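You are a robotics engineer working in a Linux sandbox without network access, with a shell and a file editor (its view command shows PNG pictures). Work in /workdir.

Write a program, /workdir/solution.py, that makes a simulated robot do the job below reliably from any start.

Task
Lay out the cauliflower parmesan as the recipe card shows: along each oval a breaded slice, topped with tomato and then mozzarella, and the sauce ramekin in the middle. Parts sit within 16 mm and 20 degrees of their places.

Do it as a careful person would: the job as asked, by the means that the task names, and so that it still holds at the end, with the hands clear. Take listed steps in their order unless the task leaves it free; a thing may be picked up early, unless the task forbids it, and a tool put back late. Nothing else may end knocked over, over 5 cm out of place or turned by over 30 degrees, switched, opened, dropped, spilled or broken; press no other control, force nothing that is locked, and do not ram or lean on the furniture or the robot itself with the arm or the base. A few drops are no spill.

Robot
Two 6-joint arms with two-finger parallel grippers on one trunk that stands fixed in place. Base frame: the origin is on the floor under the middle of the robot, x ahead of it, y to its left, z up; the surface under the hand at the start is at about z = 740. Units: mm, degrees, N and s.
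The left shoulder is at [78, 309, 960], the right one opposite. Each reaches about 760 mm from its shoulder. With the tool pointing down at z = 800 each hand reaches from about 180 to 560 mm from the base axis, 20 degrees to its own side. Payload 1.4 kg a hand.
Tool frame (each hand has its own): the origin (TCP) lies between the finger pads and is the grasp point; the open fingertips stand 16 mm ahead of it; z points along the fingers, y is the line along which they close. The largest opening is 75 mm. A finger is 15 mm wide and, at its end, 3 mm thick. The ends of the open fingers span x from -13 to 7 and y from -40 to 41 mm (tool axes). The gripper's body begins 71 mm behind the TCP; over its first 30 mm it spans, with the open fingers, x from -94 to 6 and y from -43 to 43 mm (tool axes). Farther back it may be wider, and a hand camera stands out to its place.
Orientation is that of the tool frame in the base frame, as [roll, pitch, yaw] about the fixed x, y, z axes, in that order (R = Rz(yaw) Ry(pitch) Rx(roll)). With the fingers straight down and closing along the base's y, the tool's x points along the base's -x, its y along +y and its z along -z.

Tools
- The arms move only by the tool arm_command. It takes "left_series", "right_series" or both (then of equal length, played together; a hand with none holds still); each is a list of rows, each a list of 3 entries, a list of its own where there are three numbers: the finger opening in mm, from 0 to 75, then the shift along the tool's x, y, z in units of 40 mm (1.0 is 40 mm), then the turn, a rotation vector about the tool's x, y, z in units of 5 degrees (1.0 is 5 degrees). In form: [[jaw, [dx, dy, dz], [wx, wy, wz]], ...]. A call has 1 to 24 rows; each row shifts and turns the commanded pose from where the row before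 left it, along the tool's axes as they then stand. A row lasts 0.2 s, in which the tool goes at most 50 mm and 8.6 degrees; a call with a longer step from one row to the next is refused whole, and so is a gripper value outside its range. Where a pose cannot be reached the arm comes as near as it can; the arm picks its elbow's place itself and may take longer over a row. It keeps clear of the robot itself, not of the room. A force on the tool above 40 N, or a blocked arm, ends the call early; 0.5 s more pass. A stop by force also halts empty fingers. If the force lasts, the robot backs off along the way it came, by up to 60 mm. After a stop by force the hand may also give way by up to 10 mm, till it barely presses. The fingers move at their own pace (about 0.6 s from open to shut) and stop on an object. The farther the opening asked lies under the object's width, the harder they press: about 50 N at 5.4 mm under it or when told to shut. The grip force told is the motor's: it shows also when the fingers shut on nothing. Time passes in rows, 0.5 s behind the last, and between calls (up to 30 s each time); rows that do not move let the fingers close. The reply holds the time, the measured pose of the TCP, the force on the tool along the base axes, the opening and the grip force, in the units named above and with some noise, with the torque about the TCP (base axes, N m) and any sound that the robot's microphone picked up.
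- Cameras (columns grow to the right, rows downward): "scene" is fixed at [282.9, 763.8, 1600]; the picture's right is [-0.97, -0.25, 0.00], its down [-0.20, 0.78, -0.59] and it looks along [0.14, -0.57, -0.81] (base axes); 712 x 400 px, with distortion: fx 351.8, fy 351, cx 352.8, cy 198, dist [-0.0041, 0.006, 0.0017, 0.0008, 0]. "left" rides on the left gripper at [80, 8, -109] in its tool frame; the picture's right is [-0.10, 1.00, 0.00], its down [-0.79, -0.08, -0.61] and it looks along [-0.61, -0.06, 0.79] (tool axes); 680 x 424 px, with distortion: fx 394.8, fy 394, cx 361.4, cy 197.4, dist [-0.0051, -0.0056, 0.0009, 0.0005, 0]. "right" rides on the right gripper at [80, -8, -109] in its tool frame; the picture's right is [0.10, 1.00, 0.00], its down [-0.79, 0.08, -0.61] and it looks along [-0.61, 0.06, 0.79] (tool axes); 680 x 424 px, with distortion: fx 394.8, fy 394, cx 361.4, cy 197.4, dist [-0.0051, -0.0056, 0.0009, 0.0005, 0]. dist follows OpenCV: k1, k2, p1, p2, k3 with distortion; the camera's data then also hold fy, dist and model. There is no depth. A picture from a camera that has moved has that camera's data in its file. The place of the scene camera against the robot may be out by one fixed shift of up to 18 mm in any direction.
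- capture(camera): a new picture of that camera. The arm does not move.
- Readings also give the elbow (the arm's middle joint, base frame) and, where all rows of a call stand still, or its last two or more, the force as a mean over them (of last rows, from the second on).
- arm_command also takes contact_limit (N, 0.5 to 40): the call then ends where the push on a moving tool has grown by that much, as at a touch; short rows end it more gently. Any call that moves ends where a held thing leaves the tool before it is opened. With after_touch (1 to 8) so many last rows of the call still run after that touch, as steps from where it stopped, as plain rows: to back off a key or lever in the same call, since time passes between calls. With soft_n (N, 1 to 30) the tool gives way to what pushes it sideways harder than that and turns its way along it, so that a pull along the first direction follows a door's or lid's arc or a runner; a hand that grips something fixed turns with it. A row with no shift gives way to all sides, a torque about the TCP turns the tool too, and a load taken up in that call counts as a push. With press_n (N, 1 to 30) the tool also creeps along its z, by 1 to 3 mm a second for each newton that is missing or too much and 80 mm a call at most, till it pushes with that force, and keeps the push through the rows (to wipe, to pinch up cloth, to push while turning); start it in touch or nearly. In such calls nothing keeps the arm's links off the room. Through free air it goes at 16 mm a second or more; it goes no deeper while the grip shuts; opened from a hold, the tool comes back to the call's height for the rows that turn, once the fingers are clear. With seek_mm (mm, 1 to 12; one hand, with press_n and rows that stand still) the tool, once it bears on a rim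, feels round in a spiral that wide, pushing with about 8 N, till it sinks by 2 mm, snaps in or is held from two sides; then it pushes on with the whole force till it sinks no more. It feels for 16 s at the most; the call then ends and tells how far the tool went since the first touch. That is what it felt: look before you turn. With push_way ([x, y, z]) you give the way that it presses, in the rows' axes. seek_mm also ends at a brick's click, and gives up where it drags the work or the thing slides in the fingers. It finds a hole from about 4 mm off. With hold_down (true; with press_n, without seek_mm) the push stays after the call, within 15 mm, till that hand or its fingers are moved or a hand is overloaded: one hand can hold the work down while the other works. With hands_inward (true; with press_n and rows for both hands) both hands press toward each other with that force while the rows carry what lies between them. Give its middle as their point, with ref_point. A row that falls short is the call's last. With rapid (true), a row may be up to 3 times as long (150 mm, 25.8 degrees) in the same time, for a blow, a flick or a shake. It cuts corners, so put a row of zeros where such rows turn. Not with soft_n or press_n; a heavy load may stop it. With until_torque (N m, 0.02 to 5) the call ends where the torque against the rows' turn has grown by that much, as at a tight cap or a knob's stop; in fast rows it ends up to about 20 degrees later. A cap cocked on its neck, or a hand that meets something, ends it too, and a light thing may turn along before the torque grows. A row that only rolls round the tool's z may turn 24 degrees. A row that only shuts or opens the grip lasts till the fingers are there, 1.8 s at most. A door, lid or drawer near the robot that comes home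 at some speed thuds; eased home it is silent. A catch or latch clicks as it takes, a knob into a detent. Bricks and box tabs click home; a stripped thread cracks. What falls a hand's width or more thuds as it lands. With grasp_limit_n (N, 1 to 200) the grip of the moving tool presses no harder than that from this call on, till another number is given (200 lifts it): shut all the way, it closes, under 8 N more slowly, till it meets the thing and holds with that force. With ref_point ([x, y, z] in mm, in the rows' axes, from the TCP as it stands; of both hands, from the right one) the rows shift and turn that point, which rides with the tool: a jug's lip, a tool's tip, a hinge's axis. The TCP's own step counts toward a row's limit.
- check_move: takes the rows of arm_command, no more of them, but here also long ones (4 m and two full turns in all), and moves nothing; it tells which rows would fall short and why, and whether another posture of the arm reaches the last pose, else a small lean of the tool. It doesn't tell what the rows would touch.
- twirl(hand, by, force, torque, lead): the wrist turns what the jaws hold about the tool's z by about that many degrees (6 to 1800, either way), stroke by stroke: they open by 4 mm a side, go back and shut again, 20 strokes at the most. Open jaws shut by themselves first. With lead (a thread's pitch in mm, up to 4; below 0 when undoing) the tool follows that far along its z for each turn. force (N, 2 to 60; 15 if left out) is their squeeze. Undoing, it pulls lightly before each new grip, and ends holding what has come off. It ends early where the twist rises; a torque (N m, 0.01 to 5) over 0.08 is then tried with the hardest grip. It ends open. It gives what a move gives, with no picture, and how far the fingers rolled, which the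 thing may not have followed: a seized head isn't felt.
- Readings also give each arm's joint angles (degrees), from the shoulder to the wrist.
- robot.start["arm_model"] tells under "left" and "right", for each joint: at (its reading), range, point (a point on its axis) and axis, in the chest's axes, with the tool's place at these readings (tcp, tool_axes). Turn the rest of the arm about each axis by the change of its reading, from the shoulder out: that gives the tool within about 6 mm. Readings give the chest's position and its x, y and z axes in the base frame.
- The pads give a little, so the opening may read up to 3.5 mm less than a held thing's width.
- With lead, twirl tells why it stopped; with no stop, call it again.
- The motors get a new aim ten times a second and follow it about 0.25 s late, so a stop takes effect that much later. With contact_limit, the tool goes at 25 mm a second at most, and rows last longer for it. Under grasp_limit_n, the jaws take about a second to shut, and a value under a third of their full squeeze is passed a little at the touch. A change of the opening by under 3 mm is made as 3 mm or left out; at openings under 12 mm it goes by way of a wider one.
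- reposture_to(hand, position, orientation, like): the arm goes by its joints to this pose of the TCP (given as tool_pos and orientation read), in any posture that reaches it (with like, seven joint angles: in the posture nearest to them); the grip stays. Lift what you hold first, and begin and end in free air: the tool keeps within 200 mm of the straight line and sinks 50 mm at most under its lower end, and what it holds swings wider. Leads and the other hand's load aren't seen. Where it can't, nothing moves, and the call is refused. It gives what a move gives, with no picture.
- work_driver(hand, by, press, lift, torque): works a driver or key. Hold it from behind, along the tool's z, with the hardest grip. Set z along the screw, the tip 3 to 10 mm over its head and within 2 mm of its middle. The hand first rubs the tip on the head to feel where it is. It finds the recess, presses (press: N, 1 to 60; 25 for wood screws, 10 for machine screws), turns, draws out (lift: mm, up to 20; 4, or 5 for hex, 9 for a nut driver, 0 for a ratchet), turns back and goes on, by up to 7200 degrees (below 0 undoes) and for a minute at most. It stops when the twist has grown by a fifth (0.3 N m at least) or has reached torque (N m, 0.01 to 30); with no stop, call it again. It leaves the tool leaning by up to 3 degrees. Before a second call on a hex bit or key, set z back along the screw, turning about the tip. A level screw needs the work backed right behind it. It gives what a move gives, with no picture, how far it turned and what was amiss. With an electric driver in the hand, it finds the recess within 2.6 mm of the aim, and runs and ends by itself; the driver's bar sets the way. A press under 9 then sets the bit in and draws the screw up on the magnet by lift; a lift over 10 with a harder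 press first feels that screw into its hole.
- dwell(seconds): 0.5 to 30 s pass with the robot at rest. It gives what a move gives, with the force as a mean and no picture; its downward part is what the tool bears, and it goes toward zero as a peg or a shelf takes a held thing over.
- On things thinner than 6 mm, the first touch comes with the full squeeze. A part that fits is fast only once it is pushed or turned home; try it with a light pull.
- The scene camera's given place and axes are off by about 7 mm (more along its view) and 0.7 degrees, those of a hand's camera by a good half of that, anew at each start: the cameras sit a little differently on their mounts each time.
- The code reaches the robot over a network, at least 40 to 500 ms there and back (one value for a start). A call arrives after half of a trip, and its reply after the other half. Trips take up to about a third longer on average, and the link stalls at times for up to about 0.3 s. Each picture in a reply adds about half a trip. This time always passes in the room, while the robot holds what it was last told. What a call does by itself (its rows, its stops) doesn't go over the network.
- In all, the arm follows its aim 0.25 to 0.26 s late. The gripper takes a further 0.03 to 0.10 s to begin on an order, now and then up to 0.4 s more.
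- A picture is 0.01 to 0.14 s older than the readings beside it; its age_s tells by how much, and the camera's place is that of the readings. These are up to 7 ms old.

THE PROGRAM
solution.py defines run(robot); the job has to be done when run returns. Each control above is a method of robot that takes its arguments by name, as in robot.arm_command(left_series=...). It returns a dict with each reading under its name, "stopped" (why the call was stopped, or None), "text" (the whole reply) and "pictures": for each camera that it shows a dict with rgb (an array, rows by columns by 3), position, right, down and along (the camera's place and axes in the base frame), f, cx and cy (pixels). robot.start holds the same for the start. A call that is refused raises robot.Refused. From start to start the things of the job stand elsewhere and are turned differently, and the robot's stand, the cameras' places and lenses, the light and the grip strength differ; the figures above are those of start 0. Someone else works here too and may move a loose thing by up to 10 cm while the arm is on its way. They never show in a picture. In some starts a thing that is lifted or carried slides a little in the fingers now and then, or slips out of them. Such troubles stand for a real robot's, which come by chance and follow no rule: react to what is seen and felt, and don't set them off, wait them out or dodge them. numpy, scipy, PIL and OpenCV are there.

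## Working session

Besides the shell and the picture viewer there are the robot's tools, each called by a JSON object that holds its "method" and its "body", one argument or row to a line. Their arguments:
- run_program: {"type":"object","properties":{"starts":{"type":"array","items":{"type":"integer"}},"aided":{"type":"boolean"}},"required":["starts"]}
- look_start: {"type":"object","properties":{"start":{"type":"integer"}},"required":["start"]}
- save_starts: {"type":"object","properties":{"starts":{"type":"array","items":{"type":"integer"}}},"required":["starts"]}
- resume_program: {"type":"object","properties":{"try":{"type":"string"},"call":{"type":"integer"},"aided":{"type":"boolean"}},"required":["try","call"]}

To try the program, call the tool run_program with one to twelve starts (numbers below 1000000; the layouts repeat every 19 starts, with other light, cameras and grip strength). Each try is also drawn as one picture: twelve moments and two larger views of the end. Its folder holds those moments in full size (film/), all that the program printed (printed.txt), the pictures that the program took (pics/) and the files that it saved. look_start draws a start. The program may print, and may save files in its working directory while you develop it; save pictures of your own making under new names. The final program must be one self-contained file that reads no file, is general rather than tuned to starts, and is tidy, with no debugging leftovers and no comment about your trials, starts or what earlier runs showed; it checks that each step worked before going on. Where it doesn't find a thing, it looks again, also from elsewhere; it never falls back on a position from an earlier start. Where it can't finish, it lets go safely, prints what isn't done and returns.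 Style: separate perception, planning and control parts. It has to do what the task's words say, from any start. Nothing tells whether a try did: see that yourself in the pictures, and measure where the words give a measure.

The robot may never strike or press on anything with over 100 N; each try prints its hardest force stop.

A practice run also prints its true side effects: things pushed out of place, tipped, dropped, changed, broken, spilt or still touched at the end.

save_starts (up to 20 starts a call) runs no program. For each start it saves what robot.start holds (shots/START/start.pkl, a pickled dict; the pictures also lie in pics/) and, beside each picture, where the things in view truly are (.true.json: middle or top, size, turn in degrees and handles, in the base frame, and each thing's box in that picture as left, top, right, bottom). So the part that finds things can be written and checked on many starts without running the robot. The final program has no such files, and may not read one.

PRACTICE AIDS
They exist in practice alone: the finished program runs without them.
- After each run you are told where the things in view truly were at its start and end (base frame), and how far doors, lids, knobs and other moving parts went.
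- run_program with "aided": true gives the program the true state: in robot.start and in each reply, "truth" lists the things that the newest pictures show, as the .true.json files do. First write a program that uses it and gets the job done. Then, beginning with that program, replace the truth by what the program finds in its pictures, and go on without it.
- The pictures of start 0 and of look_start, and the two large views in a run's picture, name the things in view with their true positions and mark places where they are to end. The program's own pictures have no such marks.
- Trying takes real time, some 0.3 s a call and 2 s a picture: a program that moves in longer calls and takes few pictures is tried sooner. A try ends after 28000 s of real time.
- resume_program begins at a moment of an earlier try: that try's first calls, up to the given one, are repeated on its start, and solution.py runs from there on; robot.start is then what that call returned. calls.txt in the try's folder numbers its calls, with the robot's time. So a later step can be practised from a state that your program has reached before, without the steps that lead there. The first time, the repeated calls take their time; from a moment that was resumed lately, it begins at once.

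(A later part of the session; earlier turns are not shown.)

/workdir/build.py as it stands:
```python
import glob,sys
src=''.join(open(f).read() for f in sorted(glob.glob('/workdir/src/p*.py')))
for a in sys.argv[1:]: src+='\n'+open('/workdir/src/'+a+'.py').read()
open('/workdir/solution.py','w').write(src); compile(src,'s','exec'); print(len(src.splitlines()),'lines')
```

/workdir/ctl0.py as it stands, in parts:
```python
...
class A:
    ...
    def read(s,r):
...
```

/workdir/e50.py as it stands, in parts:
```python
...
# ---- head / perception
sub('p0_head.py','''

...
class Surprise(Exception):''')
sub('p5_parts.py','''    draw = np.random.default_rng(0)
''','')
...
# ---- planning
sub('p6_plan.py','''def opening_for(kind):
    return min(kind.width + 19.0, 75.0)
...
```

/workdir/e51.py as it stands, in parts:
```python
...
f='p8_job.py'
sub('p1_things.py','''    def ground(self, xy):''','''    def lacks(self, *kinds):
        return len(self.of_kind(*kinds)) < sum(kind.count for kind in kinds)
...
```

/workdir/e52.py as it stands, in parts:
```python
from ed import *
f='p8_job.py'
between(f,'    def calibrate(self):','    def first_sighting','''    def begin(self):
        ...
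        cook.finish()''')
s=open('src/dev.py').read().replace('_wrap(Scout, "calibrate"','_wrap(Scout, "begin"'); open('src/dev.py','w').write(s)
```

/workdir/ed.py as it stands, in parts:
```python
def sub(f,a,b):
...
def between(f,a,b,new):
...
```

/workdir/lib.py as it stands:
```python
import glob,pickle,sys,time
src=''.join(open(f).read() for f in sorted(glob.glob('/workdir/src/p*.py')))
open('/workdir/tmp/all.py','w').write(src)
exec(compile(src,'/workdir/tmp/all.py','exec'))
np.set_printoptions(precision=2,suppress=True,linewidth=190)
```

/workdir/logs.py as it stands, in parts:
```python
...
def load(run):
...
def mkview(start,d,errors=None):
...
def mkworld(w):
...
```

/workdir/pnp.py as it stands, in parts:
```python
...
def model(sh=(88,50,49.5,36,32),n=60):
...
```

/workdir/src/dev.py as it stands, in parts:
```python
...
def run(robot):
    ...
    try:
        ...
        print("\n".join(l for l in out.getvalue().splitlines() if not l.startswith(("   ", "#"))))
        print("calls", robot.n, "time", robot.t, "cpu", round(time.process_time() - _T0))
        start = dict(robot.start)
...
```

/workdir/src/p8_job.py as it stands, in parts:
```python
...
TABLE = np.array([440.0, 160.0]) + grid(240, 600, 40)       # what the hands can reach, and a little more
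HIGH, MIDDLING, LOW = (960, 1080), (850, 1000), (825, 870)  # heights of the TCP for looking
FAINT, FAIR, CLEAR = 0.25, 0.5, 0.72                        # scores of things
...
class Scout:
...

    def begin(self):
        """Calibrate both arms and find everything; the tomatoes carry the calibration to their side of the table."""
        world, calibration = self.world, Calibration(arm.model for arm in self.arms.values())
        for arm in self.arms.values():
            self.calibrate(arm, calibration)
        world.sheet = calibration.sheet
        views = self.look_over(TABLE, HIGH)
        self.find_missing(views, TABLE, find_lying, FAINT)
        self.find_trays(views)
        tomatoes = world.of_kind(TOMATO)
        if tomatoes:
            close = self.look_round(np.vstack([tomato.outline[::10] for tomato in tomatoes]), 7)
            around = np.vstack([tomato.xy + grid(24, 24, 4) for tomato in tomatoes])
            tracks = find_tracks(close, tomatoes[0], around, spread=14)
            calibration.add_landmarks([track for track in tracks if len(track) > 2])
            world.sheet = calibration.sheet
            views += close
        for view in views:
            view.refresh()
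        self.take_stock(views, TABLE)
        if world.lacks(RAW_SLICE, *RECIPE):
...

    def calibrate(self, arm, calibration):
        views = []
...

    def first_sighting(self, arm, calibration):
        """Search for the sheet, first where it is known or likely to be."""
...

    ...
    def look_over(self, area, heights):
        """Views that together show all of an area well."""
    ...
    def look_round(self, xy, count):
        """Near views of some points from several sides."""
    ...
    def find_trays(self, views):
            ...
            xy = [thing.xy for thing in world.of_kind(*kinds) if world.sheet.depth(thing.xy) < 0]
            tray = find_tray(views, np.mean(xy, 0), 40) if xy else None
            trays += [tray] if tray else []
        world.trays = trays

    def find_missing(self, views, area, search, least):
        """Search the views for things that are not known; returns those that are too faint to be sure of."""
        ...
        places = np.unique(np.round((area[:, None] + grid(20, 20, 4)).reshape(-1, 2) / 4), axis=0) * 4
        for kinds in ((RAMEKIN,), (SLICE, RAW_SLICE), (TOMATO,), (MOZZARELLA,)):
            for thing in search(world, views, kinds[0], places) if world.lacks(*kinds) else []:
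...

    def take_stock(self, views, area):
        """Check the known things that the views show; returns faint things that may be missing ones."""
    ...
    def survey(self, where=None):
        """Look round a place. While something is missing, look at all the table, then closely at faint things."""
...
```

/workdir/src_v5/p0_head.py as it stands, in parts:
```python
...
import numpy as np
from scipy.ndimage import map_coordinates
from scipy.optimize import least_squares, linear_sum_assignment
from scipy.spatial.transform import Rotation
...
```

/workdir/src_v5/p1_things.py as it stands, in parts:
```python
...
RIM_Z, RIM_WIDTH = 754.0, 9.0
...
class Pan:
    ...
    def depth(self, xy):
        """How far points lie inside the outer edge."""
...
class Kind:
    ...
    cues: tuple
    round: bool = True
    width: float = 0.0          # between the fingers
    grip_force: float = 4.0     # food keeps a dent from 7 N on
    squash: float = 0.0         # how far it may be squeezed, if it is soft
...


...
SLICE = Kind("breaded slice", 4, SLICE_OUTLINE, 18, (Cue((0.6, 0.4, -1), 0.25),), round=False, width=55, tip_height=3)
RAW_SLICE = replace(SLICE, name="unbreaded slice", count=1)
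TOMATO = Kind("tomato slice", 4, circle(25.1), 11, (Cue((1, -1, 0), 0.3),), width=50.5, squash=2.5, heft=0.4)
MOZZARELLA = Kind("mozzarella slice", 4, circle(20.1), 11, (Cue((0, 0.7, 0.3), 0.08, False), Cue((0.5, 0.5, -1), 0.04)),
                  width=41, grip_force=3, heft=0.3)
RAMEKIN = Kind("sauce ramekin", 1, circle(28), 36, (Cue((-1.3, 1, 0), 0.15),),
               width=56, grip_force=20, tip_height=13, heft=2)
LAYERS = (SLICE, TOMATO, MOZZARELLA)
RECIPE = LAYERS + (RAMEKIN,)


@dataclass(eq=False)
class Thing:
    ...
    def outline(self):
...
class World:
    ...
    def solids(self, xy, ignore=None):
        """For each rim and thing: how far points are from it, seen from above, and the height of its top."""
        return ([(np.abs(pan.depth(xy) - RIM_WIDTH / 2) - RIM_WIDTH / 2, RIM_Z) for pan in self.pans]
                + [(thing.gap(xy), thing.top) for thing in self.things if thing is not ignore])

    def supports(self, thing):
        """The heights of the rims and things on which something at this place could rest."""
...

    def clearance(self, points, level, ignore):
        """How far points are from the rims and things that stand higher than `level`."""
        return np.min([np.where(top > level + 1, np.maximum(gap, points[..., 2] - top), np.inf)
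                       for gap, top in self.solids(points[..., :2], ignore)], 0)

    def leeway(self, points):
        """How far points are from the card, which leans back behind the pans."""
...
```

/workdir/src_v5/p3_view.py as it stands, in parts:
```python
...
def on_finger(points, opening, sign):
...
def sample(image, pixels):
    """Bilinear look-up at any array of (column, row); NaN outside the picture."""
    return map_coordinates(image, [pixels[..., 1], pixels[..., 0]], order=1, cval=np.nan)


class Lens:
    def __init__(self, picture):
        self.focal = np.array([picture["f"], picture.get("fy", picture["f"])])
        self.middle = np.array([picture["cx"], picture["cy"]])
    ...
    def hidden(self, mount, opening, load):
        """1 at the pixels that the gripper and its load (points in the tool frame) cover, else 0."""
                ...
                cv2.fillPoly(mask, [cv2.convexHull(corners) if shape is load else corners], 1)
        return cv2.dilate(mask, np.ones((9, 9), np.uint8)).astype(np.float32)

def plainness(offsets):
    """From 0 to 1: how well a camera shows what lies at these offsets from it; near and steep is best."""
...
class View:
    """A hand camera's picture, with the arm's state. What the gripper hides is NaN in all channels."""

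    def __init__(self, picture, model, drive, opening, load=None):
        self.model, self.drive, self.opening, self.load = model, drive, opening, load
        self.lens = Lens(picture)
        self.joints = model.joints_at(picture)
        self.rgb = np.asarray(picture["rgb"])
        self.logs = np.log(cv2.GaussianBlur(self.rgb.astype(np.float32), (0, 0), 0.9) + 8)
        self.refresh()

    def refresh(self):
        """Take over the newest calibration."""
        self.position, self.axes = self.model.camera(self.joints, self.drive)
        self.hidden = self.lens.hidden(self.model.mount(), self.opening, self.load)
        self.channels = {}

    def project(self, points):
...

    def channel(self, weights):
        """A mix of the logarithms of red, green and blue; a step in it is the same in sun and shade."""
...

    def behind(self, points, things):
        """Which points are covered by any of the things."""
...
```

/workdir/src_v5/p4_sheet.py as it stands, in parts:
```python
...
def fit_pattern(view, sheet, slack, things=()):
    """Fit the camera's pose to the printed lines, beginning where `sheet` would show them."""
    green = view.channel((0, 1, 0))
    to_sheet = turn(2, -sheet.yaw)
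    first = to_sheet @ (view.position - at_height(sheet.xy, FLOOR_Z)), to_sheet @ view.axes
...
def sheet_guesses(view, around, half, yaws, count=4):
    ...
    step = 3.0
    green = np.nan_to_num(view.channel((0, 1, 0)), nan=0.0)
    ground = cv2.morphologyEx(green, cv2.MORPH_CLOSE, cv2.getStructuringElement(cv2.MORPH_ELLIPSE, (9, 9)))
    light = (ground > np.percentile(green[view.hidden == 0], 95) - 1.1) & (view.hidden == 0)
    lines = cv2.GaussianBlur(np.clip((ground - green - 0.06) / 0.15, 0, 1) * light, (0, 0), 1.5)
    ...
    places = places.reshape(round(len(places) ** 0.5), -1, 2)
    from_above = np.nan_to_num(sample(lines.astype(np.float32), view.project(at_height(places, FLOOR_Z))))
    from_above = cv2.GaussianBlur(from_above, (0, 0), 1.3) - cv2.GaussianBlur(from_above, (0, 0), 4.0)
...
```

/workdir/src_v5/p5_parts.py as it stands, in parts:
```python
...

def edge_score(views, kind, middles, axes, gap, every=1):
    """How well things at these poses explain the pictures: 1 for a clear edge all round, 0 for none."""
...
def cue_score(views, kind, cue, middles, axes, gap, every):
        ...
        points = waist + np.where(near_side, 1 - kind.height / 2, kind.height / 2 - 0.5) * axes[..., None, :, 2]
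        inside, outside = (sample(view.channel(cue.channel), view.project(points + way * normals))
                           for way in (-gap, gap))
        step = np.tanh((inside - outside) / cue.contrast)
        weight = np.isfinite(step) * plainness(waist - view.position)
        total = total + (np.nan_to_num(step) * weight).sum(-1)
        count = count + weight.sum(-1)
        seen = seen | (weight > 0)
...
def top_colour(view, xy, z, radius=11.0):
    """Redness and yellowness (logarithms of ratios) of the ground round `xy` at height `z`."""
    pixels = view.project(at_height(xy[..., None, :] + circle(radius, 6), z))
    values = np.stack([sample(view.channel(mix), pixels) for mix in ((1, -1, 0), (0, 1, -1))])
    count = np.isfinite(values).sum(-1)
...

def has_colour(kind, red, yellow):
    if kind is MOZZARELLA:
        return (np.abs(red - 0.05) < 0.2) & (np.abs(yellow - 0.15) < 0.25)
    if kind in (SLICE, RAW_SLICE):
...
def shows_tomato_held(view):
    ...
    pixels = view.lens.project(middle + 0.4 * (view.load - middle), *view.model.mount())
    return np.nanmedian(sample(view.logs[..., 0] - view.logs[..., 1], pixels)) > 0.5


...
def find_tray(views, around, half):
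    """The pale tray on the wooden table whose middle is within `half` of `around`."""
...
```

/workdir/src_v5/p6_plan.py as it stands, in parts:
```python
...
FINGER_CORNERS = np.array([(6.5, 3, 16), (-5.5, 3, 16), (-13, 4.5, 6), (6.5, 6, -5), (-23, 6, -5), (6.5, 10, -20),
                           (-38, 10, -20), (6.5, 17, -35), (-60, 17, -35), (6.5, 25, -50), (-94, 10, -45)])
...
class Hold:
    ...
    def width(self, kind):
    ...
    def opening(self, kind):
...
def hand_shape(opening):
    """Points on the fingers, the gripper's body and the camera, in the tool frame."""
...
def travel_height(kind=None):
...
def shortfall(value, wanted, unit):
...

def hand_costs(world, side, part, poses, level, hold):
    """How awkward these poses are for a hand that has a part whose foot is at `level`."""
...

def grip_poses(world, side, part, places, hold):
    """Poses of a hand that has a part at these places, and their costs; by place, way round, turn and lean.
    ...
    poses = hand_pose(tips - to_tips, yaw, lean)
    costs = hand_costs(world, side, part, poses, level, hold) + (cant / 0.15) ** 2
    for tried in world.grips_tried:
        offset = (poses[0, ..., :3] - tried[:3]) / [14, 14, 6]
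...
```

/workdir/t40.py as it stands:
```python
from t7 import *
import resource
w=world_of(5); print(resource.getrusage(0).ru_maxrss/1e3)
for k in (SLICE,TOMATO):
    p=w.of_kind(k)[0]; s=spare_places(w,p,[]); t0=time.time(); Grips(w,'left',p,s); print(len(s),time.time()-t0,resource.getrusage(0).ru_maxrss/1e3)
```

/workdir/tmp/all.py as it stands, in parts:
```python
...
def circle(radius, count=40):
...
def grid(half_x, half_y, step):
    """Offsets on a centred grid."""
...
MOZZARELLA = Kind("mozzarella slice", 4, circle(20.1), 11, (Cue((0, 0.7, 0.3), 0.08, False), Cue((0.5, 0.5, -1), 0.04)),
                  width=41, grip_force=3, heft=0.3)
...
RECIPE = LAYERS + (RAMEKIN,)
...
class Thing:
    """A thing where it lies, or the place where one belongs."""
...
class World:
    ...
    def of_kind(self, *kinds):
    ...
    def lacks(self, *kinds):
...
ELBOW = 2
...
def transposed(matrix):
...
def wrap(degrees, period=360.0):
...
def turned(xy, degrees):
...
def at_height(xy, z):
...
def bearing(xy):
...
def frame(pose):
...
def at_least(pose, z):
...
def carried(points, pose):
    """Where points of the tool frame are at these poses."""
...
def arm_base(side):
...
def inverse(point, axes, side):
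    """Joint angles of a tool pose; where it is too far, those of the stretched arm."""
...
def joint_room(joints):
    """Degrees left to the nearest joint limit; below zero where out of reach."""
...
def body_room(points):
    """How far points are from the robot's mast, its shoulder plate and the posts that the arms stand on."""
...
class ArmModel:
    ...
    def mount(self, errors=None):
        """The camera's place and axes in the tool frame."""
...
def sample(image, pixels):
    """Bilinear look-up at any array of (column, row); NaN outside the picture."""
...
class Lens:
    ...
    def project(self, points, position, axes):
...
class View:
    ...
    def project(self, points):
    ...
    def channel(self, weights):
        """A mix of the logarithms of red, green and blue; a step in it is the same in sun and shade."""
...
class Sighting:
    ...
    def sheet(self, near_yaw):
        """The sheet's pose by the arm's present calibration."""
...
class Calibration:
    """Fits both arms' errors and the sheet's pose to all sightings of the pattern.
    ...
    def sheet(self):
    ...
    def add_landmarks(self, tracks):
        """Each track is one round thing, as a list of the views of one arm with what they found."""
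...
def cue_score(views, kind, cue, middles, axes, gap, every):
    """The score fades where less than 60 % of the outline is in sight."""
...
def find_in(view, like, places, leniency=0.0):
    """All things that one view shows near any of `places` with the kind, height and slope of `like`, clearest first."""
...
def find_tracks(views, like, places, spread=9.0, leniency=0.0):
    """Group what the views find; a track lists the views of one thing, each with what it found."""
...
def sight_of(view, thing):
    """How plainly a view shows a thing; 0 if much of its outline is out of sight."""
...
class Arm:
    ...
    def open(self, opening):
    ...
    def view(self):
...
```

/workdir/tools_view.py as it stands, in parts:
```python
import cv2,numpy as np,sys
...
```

View /workdir/tmp/a.png

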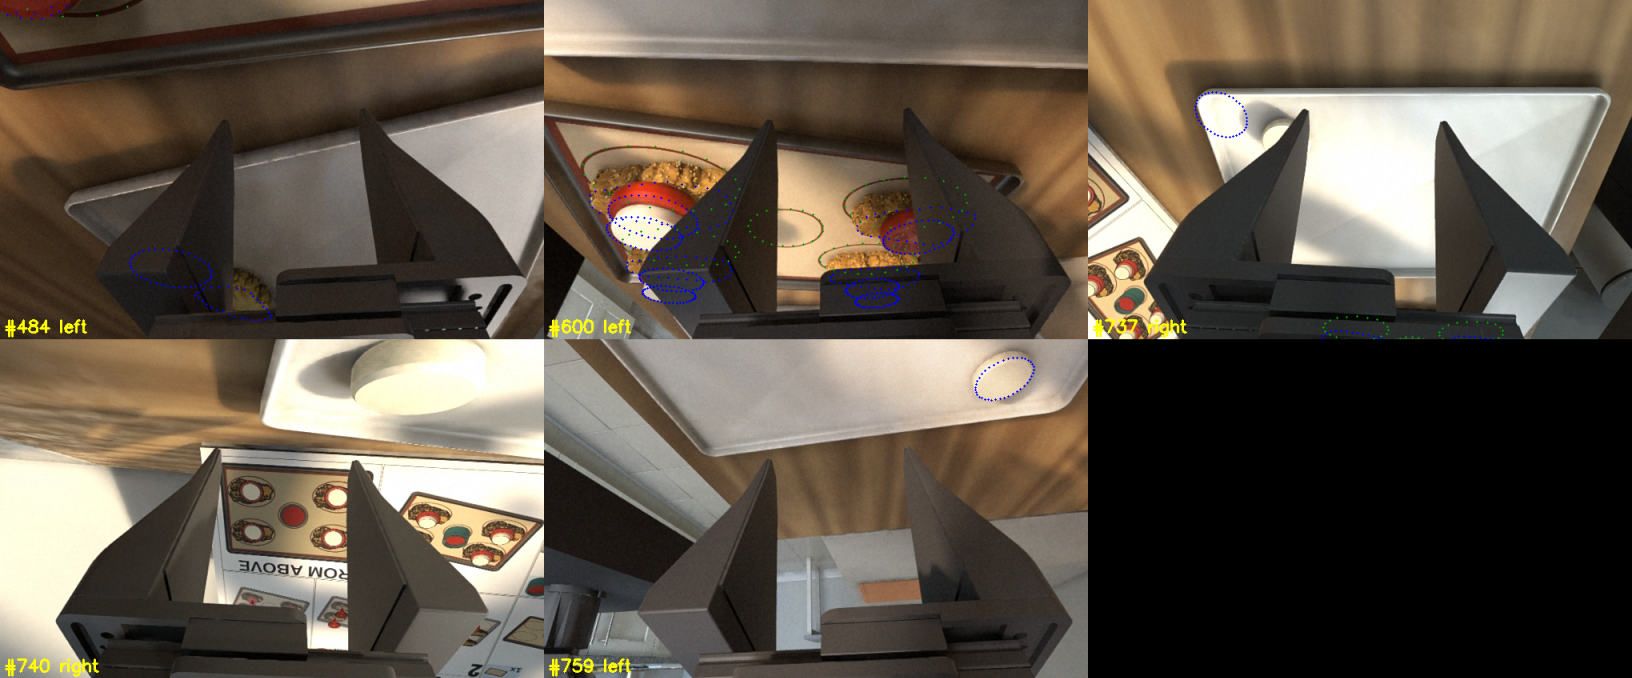

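```bash
cd /workdir && cat > t41.py <<'EOF'
from logs import *
def truth_map(L):
    V=[l for l in L if l[0]=='view' and l[2]['world']['sheet']]
    W=mkworld(V[-1][2]['world']); TS=[t for l in V for t in l[2]['truth'] if t['name'][:5]=='lined'][0]
    return lambda c: W.sheet.xy+turned(np.array(c[:2])-TS['centre'][:2],wrap(W.sheet.yaw-TS['yaw'],180))
if __name__=='__main__':
  out=[]
  TABLE_=np.array([440.0,160.0])+grid(260,620,4)
  for d in sorted(glob.glob('runs/019*')+glob.glob('runs/02[12]*')+glob.glob('runs/018*'))[int(sys.argv[1])::2]:
    try: start,L=pickle.load(open(d+'/log.pkl','rb'))
    except Exception: continue
    tr=truth_map(L); V=[l for l in L if l[0]=='view' and l[2]['world']['sheet'] and l[2]['load'] is None]
    E={l[2]['hand']:l[2]['errors'] for l in V}
    if len(E['left'])<17: continue
    V=[l for l in V if not l[2]['world']['things']]+[l for l in V if l[2]['world']['things']][::4]
    for l in V:
        v=mkview(start,l[2],E[l[2]['hand']])
        T=[t for t in l[2]['truth'] if t['name'][:5]=='vegan']
        for f in find_in(v,Thing(MOZZARELLA,np.zeros(2)),TABLE_,0.15):
            dd=[(np.linalg.norm(tr(t['centre'])-f.xy),t['centre'][2]) for t in T]
            lab=1 if any(a<14 and z<751 for a,z in dd) else -1 if any(a<(60 if z>751 else 25) for a,z in dd) else 0
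            if lab<0: continue
            # a rectified patch at the top's height
            P=f.xy+grid(32,32,1.0); px=v.project(at_height(P,f.top))
            patch=np.stack([np.where(sample(v.hidden,px)<.5,sample(v.logs[...,c],px),np.nan) for c in range(3)],-1).reshape(65,65,3).astype(np.float16)
            cs=[float(cue_score([v],MOZZARELLA,c,f.middle,np.eye(3),g,1)) for c in MOZZARELLA.cues for g in (1.5,0.7)]
            out.append(dict(run=d[5:],n=l[1],lab=lab,xy=f.xy,score=f.score,cs=cs,patch=patch,cam=v.position,sight=sight_of(v,f),bright=float(np.percentile(v.logs[...,1],90))))
    print(d,len(out),flush=True)
  pickle.dump(out,open('tmp/moz%s.pkl'%sys.argv[1],'wb'))
EOF
(timeout 560 python t41.py 0 > tmp/o0.txt 2>&1 &  timeout 560 python t41.py 1 > tmp/o1.txt 2>&1; wait); tail -n 2 tmp/o0.txt tmp/o1.txt
```

```text
==> tmp/o0.txt <==
runs/022_start57 2613
runs/022_start61 2866

==> tmp/o1.txt <==
runs/022_start60 2630
runs/022_start62 3061
```

```bash
cd /workdir && cat > t42.py <<'EOF'
from logs import *
import warnings; warnings.simplefilter('ignore')
D=pickle.load(open('tmp/moz0.pkl','rb'))+pickle.load(open('tmp/moz1.pkl','rb'))
lab=np.array([d['lab'] for d in D]); sc=np.array([d['score'] for d in D])
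P=np.array([d['patch'] for d in D],np.float32); R=np.hypot(*grid(32,32,1.0).T).reshape(65,65)
if __name__=='__main__':
  for t in (.47,.62,.72,.8,.9): print(t,(sc[lab==1]>t).sum(),(sc[lab==0]>t).sum())
  I=P[:,R<16]; red=I[...,0]-I[...,1]; yel=I[...,1]-I[...,2]; g=I[...,1]
  F=dict(red=np.nanmean(red,1),yel=np.nanmean(yel,1),sred=np.nanstd(red,1),syel=np.nanstd(yel,1),sg=np.nanstd(g,1),rel=np.nanmean(g,1)-[d['bright'] for d in D],sight=np.array([d['sight'] for d in D]),
     sharp=np.array([max(d['cs'][1],d['cs'][3]) for d in D]))
  for k,v in F.items(): print(k,'true',np.nanpercentile(v[(lab==1)&(sc>.62)],[.5,2,10,50,90,98,99.5]),'false',np.nanpercentile(v[(lab==0)&(sc>.62)],[2,10,25,50,75,90,98]))
  rng=np.random.default_rng(0); ims=[]
  for l in (0,1):
    idx=rng.choice(np.where((lab==l)&(sc>.62)&(sc<(1 if l==0 else .8)))[0],72,replace=False)
    ims+=[np.clip(np.exp(np.nan_to_num(P[i]))-8,0,255).astype(np.uint8)[...,::-1] for i in idx]
  cv2.imwrite('tmp/a.png',np.vstack([np.hstack(ims[i:i+18]) for i in range(0,144,18)]))
EOF
python t42.py
```

```text
0.47 757 5170
0.62 752 1830
0.72 706 431
0.8 642 109
0.9 463 11
red true [-0.01 -0.    0.02  0.04  0.1   0.13  0.15] false [-0.02  0.02  0.04  0.1   0.18  0.23  0.25]
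yel true [0.06 0.08 0.09 0.14 0.18 0.22 0.24] false [0.03 0.06 0.09 0.15 0.27 0.35 0.4 ]
sred true [0.   0.   0.   0.   0.01 0.01 0.02] false [0.   0.01 0.01 0.01 0.03 0.09 0.15]
syel true [0.   0.   0.   0.01 0.01 0.02 0.03] false [0.   0.01 0.01 0.01 0.02 0.05 0.12]
sg true [0.   0.   0.01 0.01 0.03 0.07 0.09] false [0.02 0.04 0.06 0.1  0.18 0.28 0.42]
rel true [-0.39 -0.23 -0.07  0.09  0.23  0.35  0.42] false [-1.04 -0.75 -0.52 -0.21 -0.01  0.15  0.31]
sight true [0.   0.   0.   0.65 0.88 1.   1.  ] false [0.   0.   0.   0.2  0.61 0.81 0.97]
sharp true [0.42 0.48 0.59 0.82 0.96 0.98 0.99] false [0.4  0.45 0.49 0.54 0.59 0.64 0.72]
```

View /workdir/tmp/a.png

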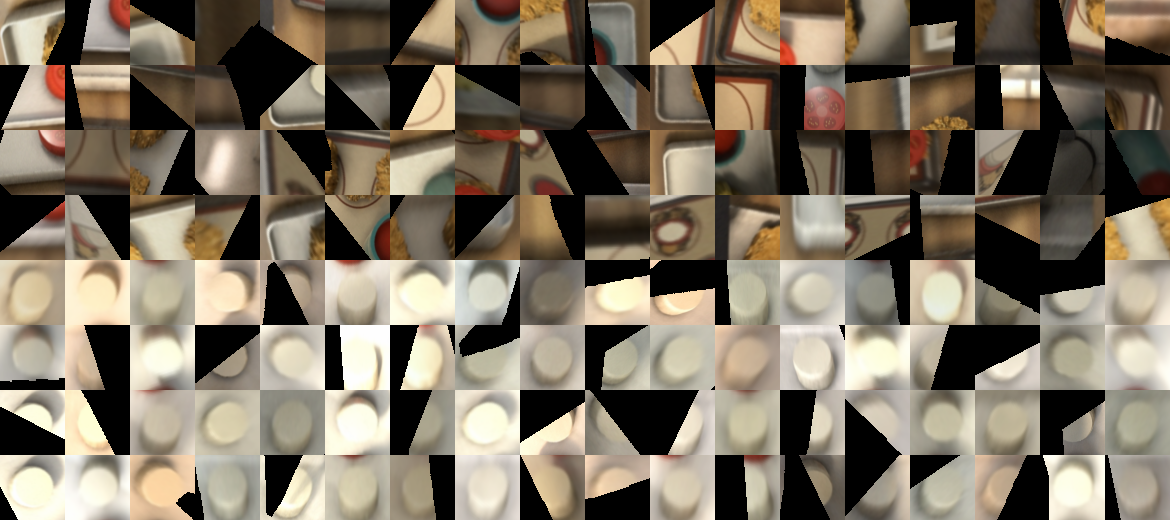

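```bash
cd /workdir && cat > t43.py <<'EOF'
from t42 import *
c=lambda r,n:circle(r,n)
def at(pts,mix):
    img=P@np.float32(mix)
    return np.array([sample(im,pts+32) for im in img])
G=at(np.vstack([c(16.5,16),c(8,8),np.zeros((1,2))]),(0,.7,.3))
def spread(G): return np.nanstd(G,1)
ring=G[:,:16]; 
sym=(ring[:,:8]+ring[:,8:])/2
f={}
f['std']=np.nanstd(G,1)
f['dome']=np.nanmean(G[:,16:],1)-np.nanmean(ring,1)
f['bend']=np.nanmean(np.abs(ring-2*at(c(8.25,16),(0,.7,.3))+G[:,-1:]),1)
f['radial']=np.nanmean(np.abs(at(c(10,16),(0,.7,.3))-ring),1)
f['radialS']=np.nanmean(at(c(10,16),(0,.7,.3))-ring,1)
f['radialY']=np.nanmean(at(c(10,16),(.5,.5,-1))-at(c(16.5,16),(.5,.5,-1)),1)
sight=np.array([d['sight'] for d in D])
for k,v in f.items():
    v=np.nan_to_num(v); print(k,'true',np.percentile(v[(lab==1)&(sc>.62)],[2,10,50,90,98,99.5]).round(3)*100,'false',np.percentile(v[(lab==0)&(sc>.62)],[2,10,25,50,75,90]).round(3)*100)
    for kk in (1,2,4,6):
        s=sc-kk*np.abs(v); print('   k',kk,[((s[lab==1]>t).sum().item(),(s[lab==0]>t).sum().item()) for t in (.4,.47,.55,.62,.72)])
EOF
python t43.py
```

```text
std true [ 0.8  1.   1.9  4.3  8.2 10.2] false [ 3.   6.4  9.5 15.4 25.5 34.5]
   k 1 [(757, 3633), (757, 2216), (755, 839), (741, 266), (686, 30)]
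   k 2 [(757, 1770), (757, 808), (751, 230), (728, 51), (661, 7)]
   k 4 [(753, 382), (749, 149), (724, 41), (681, 10), (583, 2)]
   k 6 [(744, 119), (722, 57), (678, 30), (627, 6), (512, 1)]
dome true [-2.7 -1.2  0.2  2.   3.7  4.6] false [-13.7   0.3   5.9  11.1  19.4  29.4]
   k 1 [(757, 4265), (757, 2928), (756, 1253), (745, 441), (700, 54)]
   k 2 [(757, 2610), (757, 1468), (753, 566), (738, 197), (686, 23)]
   k 4 [(755, 1093), (755, 611), (744, 270), (727, 90), (662, 15)]
   k 6 [(754, 665), (751, 401), (729, 178), (703, 54), (625, 10)]
bend true [0.  0.8 1.4 2.7 4.5 9.9] false [ 0.   5.   7.8 12.8 22.9 35.5]
   k 1 [(757, 3999), (757, 2678), (756, 1086), (745, 344), (698, 52)]
   k 2 [(757, 2344), (757, 1218), (751, 406), (735, 128), (682, 20)]
   k 4 [(753, 769), (752, 363), (741, 163), (719, 67), (648, 19)]
   k 6 [(752, 341), (746, 228), (722, 129), (689, 61), (606, 18)]
radial true [0.5 0.7 1.3 2.7 4.2 6.5] false [ 2.2  5.6  8.1 12.5 19.3 27.8]
   k 1 [(757, 4318), (757, 2826), (755, 1117), (745, 335), (695, 38)]
   k 2 [(757, 2433), (757, 1159), (750, 318), (734, 79), (677, 5)]
   k 4 [(755, 605), (755, 231), (737, 71), (709, 19), (642, 4)]
   k 6 [(752, 215), (747, 95), (716, 35), (683, 11), (597, 3)]
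radialS true [-2.3 -0.9  0.2  1.7  3.2  4.4] false [-10.7   0.4   5.    9.3  16.1  24.2]
   k 1 [(757, 4630), (757, 3376), (756, 1496), (746, 529), (701, 68)]
   k 2 [(757, 3137), (757, 1849), (751, 682), (742, 227), (688, 30)]
   k 4 [(755, 1386), (755, 743), (745, 291), (727, 106), (670, 16)]
   k 6 [(754, 807), (751, 470), (732, 192), (706, 72), (647, 14)]
radialY true [-1.2 -0.4  0.1  0.7  1.4  1.9] false [-11.   -4.3  -2.   -0.5   0.8   2.7]
   k 1 [(757, 5124), (757, 4825), (756, 2957), (750, 1436), (701, 320)]
   k 2 [(757, 4940), (757, 4435), (756, 2583), (748, 1178), (699, 242)]
   k 4 [(757, 4508), (756, 3758), (753, 2069), (738, 848), (691, 163)]
   k 6 [(756, 4094), (756, 3249), (750, 1671), (735, 650), (685, 119)]
```

```bash
cd /workdir && cat > e53.py <<'EOF'
from ed import *
sub('p1_things.py','''    round: bool = True
''','''    round: bool = True
    plain: bool = False         # its top is of one even shade
''')
sub('p1_things.py','''                  width=41, grip_force=3''','''                  plain=True, width=41, grip_force=3''')
f='p5_parts.py'
sub(f,'''def edge_score(''','''def mean_of_seen(values):
    count = np.isfinite(values).sum(-1)
    return np.where(count > 0, np.nansum(values, -1) / np.maximum(count, 1), np.nan)


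def evenness(view, kind, middles, axes, gap):
    """From 0 to 1: whether the tops of things at these poses are of one shade, as a glint or a sunny patch is not."""
    inner = min(1 - gap / 8, 0.82) * np.vstack([kind.outline[::4], 0.45 * kind.outline[2::8]])
    top = middles[..., None, :] + at_height(inner, kind.height / 2) @ transposed(axes)
    shades = sample(view.channel((0, 1, 0)), view.project(top))
    variance = np.nan_to_num(mean_of_seen(shades ** 2) - mean_of_seen(shades) ** 2)
    return 1 / (1 + (variance / 0.01) ** 2)


def edge_score(''')
sub(f,'''        total = total + (np.nan_to_num(step) * weight).sum(-1)
''','''        even = evenness(view, kind, middles, axes, gap) if kind.plain else 1.0
        total = total + even * (np.nan_to_num(step) * weight).sum(-1)
''')
between(f,'''    values = np.stack([sample(view.channel(mix), pixels) for mix in ((1, -1, 0)''','''

def has_colour''','''    return [mean_of_seen(sample(view.channel(mix), pixels)) for mix in ((1, -1, 0), (0, 1, -1))]
''')
EOF
python e53.py; cp tmp/moz0.pkl tmp/moz0_old.pkl; cp tmp/moz1.pkl tmp/moz1_old.pkl
(timeout 560 python t41.py 0 > tmp/o0.txt 2>&1 &  timeout 560 python t41.py 1 > tmp/o1.txt 2>&1; wait); tail -qn 1 tmp/o0.txt tmp/o1.txt; sed -i 's/,72,replace=False/,72,replace=True/' t42.py; python t42.py | head -5
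```

```text
runs/022_start61 1626
runs/022_start62 1642
0.47 766 2502
0.62 746 249
0.72 688 26
0.8 613 6
0.9 436 1
```

View /workdir/tmp/a.png

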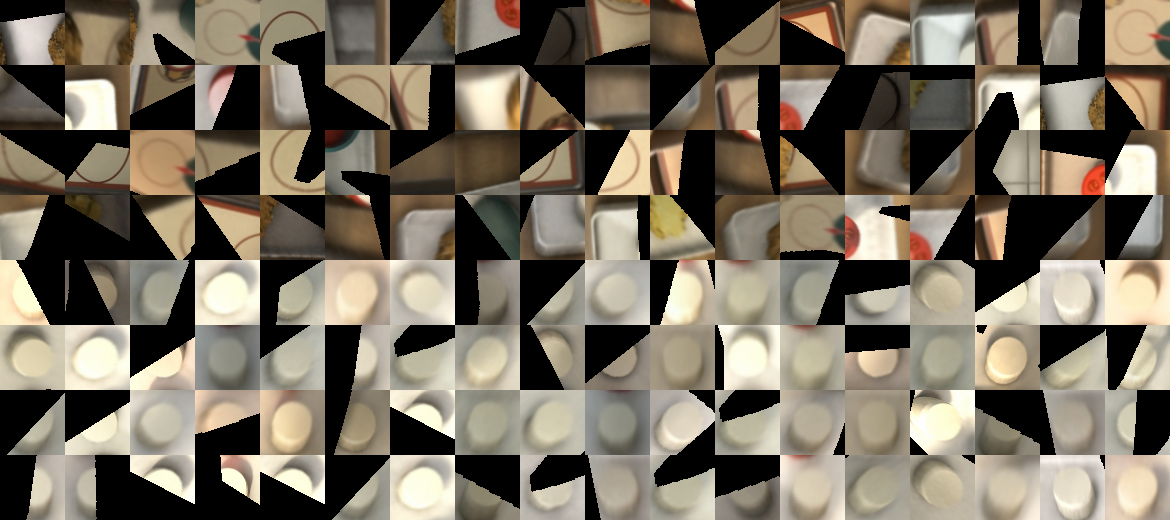

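```bash
cd /workdir && python -c "import cv2; print(cv2.__version__)" && grep -n "channel\|\.logs" src/p*.py && cat > e54.py <<'EOF'
from ed import *
sub('p0_head.py','from scipy.ndimage import map_coordinates\n','')
f='p3_view.py'
between(f,'    return map_coordinates(','''

class Lens''','''    count = pixels.size // 2
    block = np.resize(pixels.astype(np.float32), (count // 256 + 1, 256, 2))
    values = cv2.remap(np.asarray(image, np.float32), block, None, cv2.INTER_LINEAR, borderValue=[np.nan] * 4)
    return values.reshape(-1, *image.shape[2:])[:count].reshape(pixels.shape[:-1] + image.shape[2:]).astype(float)
''')
sub(f,'''    """A hand camera's picture, with the arm's state. What the gripper hides is NaN in all channels."""''',
'''    """A hand camera's picture, with the arm's state.

    `logs` are the logarithms of red, green and blue, whose steps are the same in sun and
    shade; they are NaN where the gripper hides the view.
    """''')
sub(f,'''        self.logs = np.log(cv2.GaussianBlur(self.rgb.astype(np.float32), (0, 0), 0.9) + 8)
        self.refresh()''','''        self.refresh()''')
sub(f,'''        self.hidden = self.lens.hidden(self.model.mount(), self.opening, self.load)
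        self.channels = {}
''','''        self.logs = np.log(cv2.GaussianBlur(self.rgb.astype(np.float32), (0, 0), 0.9) + 8)
        self.logs[self.lens.hidden(self.model.mount(), self.opening, self.load) > 0] = np.nan
''')
between(f,'    def channel(self','    def behind','''    def colours(self, points):
        return sample(self.logs, self.project(points))

    def shows(self, points):
        """How plainly it shows these points; 0 where it doesn't."""
        return np.isfinite(self.colours(points)[..., 0]) * plainness(points - self.position)

''')
sub(f,'np.ones((9, 9), np.uint8)).astype(np.float32)','np.ones((9, 9), np.uint8))')
f='p4_sheet.py'
sub(f,'''    green = view.channel((0, 1, 0))
''','''    green = view.logs[..., 1].copy()
''')
sub(f,'''    green = np.nan_to_num(view.channel((0, 1, 0)), nan=0.0)
''','''    green = np.nan_to_num(view.logs[..., 1], nan=0.0)
''')
sub(f,'(ground > np.percentile(green[view.hidden == 0], 95) - 1.1) & (view.hidden == 0)','(ground > np.percentile(green[green > 0], 95) - 1.1) & (green > 0)')
sub(f,'sample(lines.astype(np.float32), view','sample(lines, view')
f='p5_parts.py'
sub(f,'''    shades = sample(view.channel((0, 1, 0)), view.project(top))
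''','''    shades = view.colours(top)[..., 1]
''')
sub(f,'''        inside, outside = (sample(view.channel(cue.channel), view.project(points + way * normals))
                           for way in (-gap, gap))
        step = np.tanh((inside - outside) / cue.contrast)
''','''        step = view.colours(points - gap * normals) - view.colours(points + gap * normals)
        step = np.tanh(step @ cue.channel / cue.contrast)
''')
between(f,'''    pixels = view.project(at_height(xy[..., None, :] + circle(radius, 6), z))''','''

def has_colour''','''    colours = view.colours(at_height(xy[..., None, :] + circle(radius, 6), z))
    return [mean_of_seen(colours @ mix) for mix in ((1, -1, 0), (0, 1, -1))]
''')
sub(f,'''    return np.nanmedian(sample(view.logs[..., 0] - view.logs[..., 1], pixels)) > 0.5
''','''    return np.nanmedian(np.log(sample(view.rgb, pixels) + 8) @ (1, -1, 0)) > 0.5
''')
f='p1_things.py'
between(f,'''        return ([(np.abs(pan.depth(xy) - RIM_WIDTH''','''    def supports''','''        for pan in self.pans:
            yield np.abs(pan.depth(xy) - RIM_WIDTH / 2) - RIM_WIDTH / 2, RIM_Z
        for thing in self.things:
            if thing is not ignore:
                yield thing.gap(xy), thing.top

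''')
between(f,'''        return np.min([np.where(top > level + 1''','''    def leeway''','''        least = np.inf
        for gap, top in self.solids(points[..., :2], ignore):
            least = np.minimum(least, np.where(top > level + 1, np.maximum(gap, points[..., 2] - top), np.inf))
        return least

''')
f='p6_plan.py'
between(f,'def hand_costs(','def grip_poses','''def reach_room(side, poses, over):
    """Degrees left to the joints' limits at these poses and over them, with the elbow at rest."""
    low, high = inverse(*frame(poses), side), inverse(*frame(over), side)
    high[..., ELBOW] = low[..., ELBOW]
    return np.minimum(joint_room(low), joint_room(high))


def hand_costs(world, side, part, poses, levels, hold):
    """How awkward these poses are for a hand that has a part whose foot is at these levels."""
    kind = part.kind
    closing = [on_finger(FINGER_CORNERS[:2], hold.width(kind) + more, sign) for more in (-2, 6) for sign in (1, -1)]
    shape = np.vstack([hand_shape(hold.opening(kind))] + closing)
    over = at_least(poses, travel_height(kind))
    room = reach_room(side, poses, over)
    roll = wrap(poses[:, 3] - bearing(poses[:, :3] - arm_base(side)))
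    costs = np.where(room > 3, shortfall(room, 14, 7) + ((poses[:, 4] - 5) / 28) ** 2 + (roll / 180) ** 2, np.inf)
    for batch in np.array_split(np.flatnonzero(room > 3), len(poses) // 2000 + 1):
        points = carried(shape, poses[batch])
        clearance = world.clearance(points, levels[batch, None], part).min(-1)
        off_body = np.minimum(body_room(points), body_room(carried(shape, over[batch]))).min(-1)
        costs[batch] += (shortfall(clearance, 9, 3) + shortfall(off_body, 10, 5)
                         + np.maximum(-world.leeway(points).min(-1), 0) / 10
                         + np.where(np.minimum(clearance, off_body) < -6, np.inf, 0))
    return costs


''')
sub(f,'''    costs = hand_costs(world, side, part, poses, level, hold) + (cant / 0.15) ** 2
''','''    costs = hand_costs(world, side, part, poses.reshape(-1, 5), level.ravel(), hold).reshape(level.shape)
    costs += (cant / 0.15) ** 2
''')
f='p8_job.py'
sub(f,'''        self.find_missing(views, TABLE, find_lying, FAINT)
''','''        self.find_missing(views, TABLE, find_lying, FAINT, SORTS[:-1])
''')
sub(f,'def find_missing(self, views, area, search, least):','def find_missing(self, views, area, search, least, sorts=SORTS):')
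sub(f,'for kinds in ((RAMEKIN,), (SLICE, RAW_SLICE), (TOMATO,), (MOZZARELLA,)):','for kinds in sorts:')
sub('p1_things.py','''RECIPE = LAYERS + (RAMEKIN,)
''','''RECIPE = LAYERS + (RAMEKIN,)
SORTS = ((RAMEKIN,), (SLICE, RAW_SLICE), (TOMATO,), (MOZZARELLA,))     # kinds that look alike; the faintest last
''')
sub(f,'''            tray = find_tray(views, np.mean(xy, 0), 40) if xy else None
''','''            tray = xy and (find_tray(views, np.mean(xy, 0), 40) or find_tray(views, np.mean(xy, 0), 120))
''')
s=open('src/dev.py').read().replace('''"cpu", round(time.process_time() - _T0))''','''"cpu", round(time.process_time() - _T0), "MB", __import__("resource").getrusage(0).ru_maxrss // 1000)'''); open('src/dev.py','w').write(s)
EOF
python e54.py && python t40.py && python t7.py 0 5 | cut -c1-200 && python t38.py 2>&1 | grep -v "^   lying \[\]" | cut -c1-150
```

```text
4.12.0
src/p1_things.py:49:    channel: tuple              # mix of log red, green and blue in which it is the brighter
src/p1_things.py:50:    contrast: float             # a clear edge in that channel
src/p3_view.py:66:    """A hand camera's picture, with the arm's state. What the gripper hides is NaN in all channels."""
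src/p3_view.py:73:        self.logs = np.log(cv2.GaussianBlur(self.rgb.astype(np.float32), (0, 0), 0.9) + 8)
src/p3_view.py:80:        self.channels = {}
src/p3_view.py:85:    def channel(self, weights):
src/p3_view.py:87:        if weights not in self.channels:
src/p3_view.py:88:            self.channels[weights] = np.where(self.hidden > 0, np.nan, self.logs @ np.float32(weights))
src/p3_view.py:89:        return self.channels[weights]
src/p4_sheet.py:45:    green = view.channel((0, 1, 0))
src/p4_sheet.py:89:    green = np.nan_to_num(view.channel((0, 1, 0)), nan=0.0)
src/p5_parts.py:20:    shades = sample(view.channel((0, 1, 0)), view.project(top))
src/p5_parts.py:38:        inside, outside = (sample(view.channel(cue.channel), view.project(points + way * normals))
src/p5_parts.py:83:    return [mean_of_seen(sample(view.channel(mix), pixels)) for mix in ((1, -1, 0), (0, 1, -1))]
src/p5_parts.py:124:    return np.nanmedian(sample(view.logs[..., 0] - view.logs[..., 1], pixels)) > 0.5
92.216
1233 1.1108529567718506 115.8
138 2.0454814434051514 138.26
0 13 2 6s bL0:0 bL15:0 bL15:1 bL-10:3 tR20:1 tL25:1 tL30:2 tR40:3 mL15:0 mR20:1 mR40:3 mL40:3 sL25:1 [0, 0, 0, 0]
5 14 1 13s bL0:0 bL5:0 bL0:1 bL5:5* bL-5:1 tL5:0 tR15:1 tL5:1 tR35:10 mL5:0 mL15:0 mL15:1 mR35:10 sL5:0 [0, 0, 0, 0]
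018_start21 range(667, 682) truth foot [483. 220. 756.] 150 5 views
   fallen [1. 0.] 757 26.0 -29.0 0.85
   fallen [2. 0.] 757 26.0 -28.0 0.85
   2.6s
018_start21 range(296, 317) truth foot [414. 222. 762.] 0 6 views
   fallen [ 1. -2.] 762 0.0 0.0 0.92
   fallen [ 1. -2.] 762 0.0 0.0 0.92
   fallen [ 1. -2.] 762 0.0 0.0 0.92
   3.1s
020_start44 range(196, 211) truth foot [443. 258. 756.] 19 4 views
   5.6s
020_start46 range(318, 331) truth foot [501. 161. 754.] 23 4 views
   fallen [1. 1.] 752 14.0 -6.0 0.81
   fallen [1. 1.] 752 14.0 -9.0 0.8
   fallen [1. 1.] 752 12.0 -8.0 0.8
   1.2s
020_start46 range(340, 359) truth foot [501. 161. 754.] 23 6 views
   fallen [1. 1.] 753 17.0 -16.0 0.81
   fallen [1. 1.] 753 17.0 -17.0 0.8
   1.0s
020_start46 range(444, 455) truth foot [419. 119. 758.] 15 4 views
   fallen [-0. -1.] 754 0.0 0.0 0.81
   fallen [-0. -1.] 754 0.0 0.0 0.81
   fallen [-0. -1.] 754 0.0 0.0 0.81
   fallen [ 71. 143.] 744 0.0 0.0 0.32
   10.2s
020_start46 range(526, 540) truth foot [466.  96. 750.] 34 5 views
   fallen [0. 1.] 746 23.0 77.0 0.68
   fallen [-6. -1.] 771 19.0 100.0 0.65
   fallen [119.  -5.] 799 19.0 -13.0 0.45
   fallen [128.  -9.] 791 14.0 1.0 0.43
   7.8s
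020_start46 range(526, 580) truth foot [466.  96. 750.] 34 20 views
   lying [(array([31., 44.]), np.float64(0.27))]
   fallen [1. 2.] 746 19.0 73.0 0.8
   fallen [1. 2.] 746 18.0 72.0 0.74
   fallen [31. 46.] 744 0.0 0.0 0.25
   fallen [ 27. 111.] 744 0.0 0.0 0.22
   22.5s
020_start46 range(648, 670) truth foot [467.  95. 750.] 33 7 views
   fallen [0. 3.] 746 16.0 82.0 0.9
   fallen [114. 130.] 733 11.0 163.0 0.43
   fallen [114. 130.] 734 11.0 172.0 0.4
   fallen [ 35. 153.] 744 0.0 0.0 0.31
   10.6s
020_start44 range(186, 200) truth foot [443. 258. 756.] 19 3 views
   fallen [-3.  1.] 755 15.0 -140.0 0.59
   fallen [-3.  1.] 755 15.0 -139.0 0.58
   fallen [-3.  1.] 755 15.0 -139.0 0.58
   fallen [-3. -1.] 762 16.0 138.0 0.46
   8.2s
020_start45 range(480, 502) truth foot [501. 162. 744.] 0 6 views
   fallen [ 0. -2.] 744 0.0 0.0 0.83
   fallen [ 1. -1.] 744 0.0 0.0 0.82
   fallen [ 1. -2.] 744 0.0 0.0 0.82
   3.6s
```

```bash
cd /workdir && cat > e55.py <<'EOF'
from ed import *
f='p8_job.py'
between(f,'    def begin(self):','    def calibrate(self, arm','''    def begin(self):
        """Calibrate both arms, then find everything. A rough search first tells where the trays and tomatoes are."""
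        world, calibration = self.world, Calibration(arm.model for arm in self.arms.values())
        for arm in self.arms.values():
            self.calibrate(arm, calibration)
        world.sheet = calibration.sheet
        views = self.look_over(TABLE, HIGH)
        self.find_missing(views, TABLE, find_lying, FAINT, SORTS[:-1])
        views += self.calibrate_on_tomatoes(calibration)
        for view in views:
            view.refresh()
        self.find_trays(views)
        world.sheet, world.things = calibration.sheet, []
        self.take_stock(views, TABLE)
        if world.lacks(RAW_SLICE, *RECIPE):
            self.survey()
        if len(world.trays) < 2:
            self.find_trays(self.look_over(TABLE, HIGH))

''')
sub(f,'''    def first_sighting(''','''    def calibrate_on_tomatoes(self, calibration):
        """Carry the calibration to the side of the table where the sheet is not."""
        tomatoes = self.world.of_kind(TOMATO)
        if not tomatoes:
            return []
        views = self.look_round(np.vstack([tomato.outline[::10] for tomato in tomatoes]), 7)
        around = np.vstack([tomato.xy + grid(24, 24, 4) for tomato in tomatoes])
        tracks = find_tracks(views, tomatoes[0], around, spread=14)
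        calibration.add_landmarks([track for track in tracks if len(track) > 2])
        return views

    def first_sighting(''')
EOF
python e55.py; python build.py dev; rm -rf runs/00* runs/01[0-7]*/pics runs/022_start54 runs/022_start59; du -sh runs
```

```text
2069 lines
2.6G	runs
```

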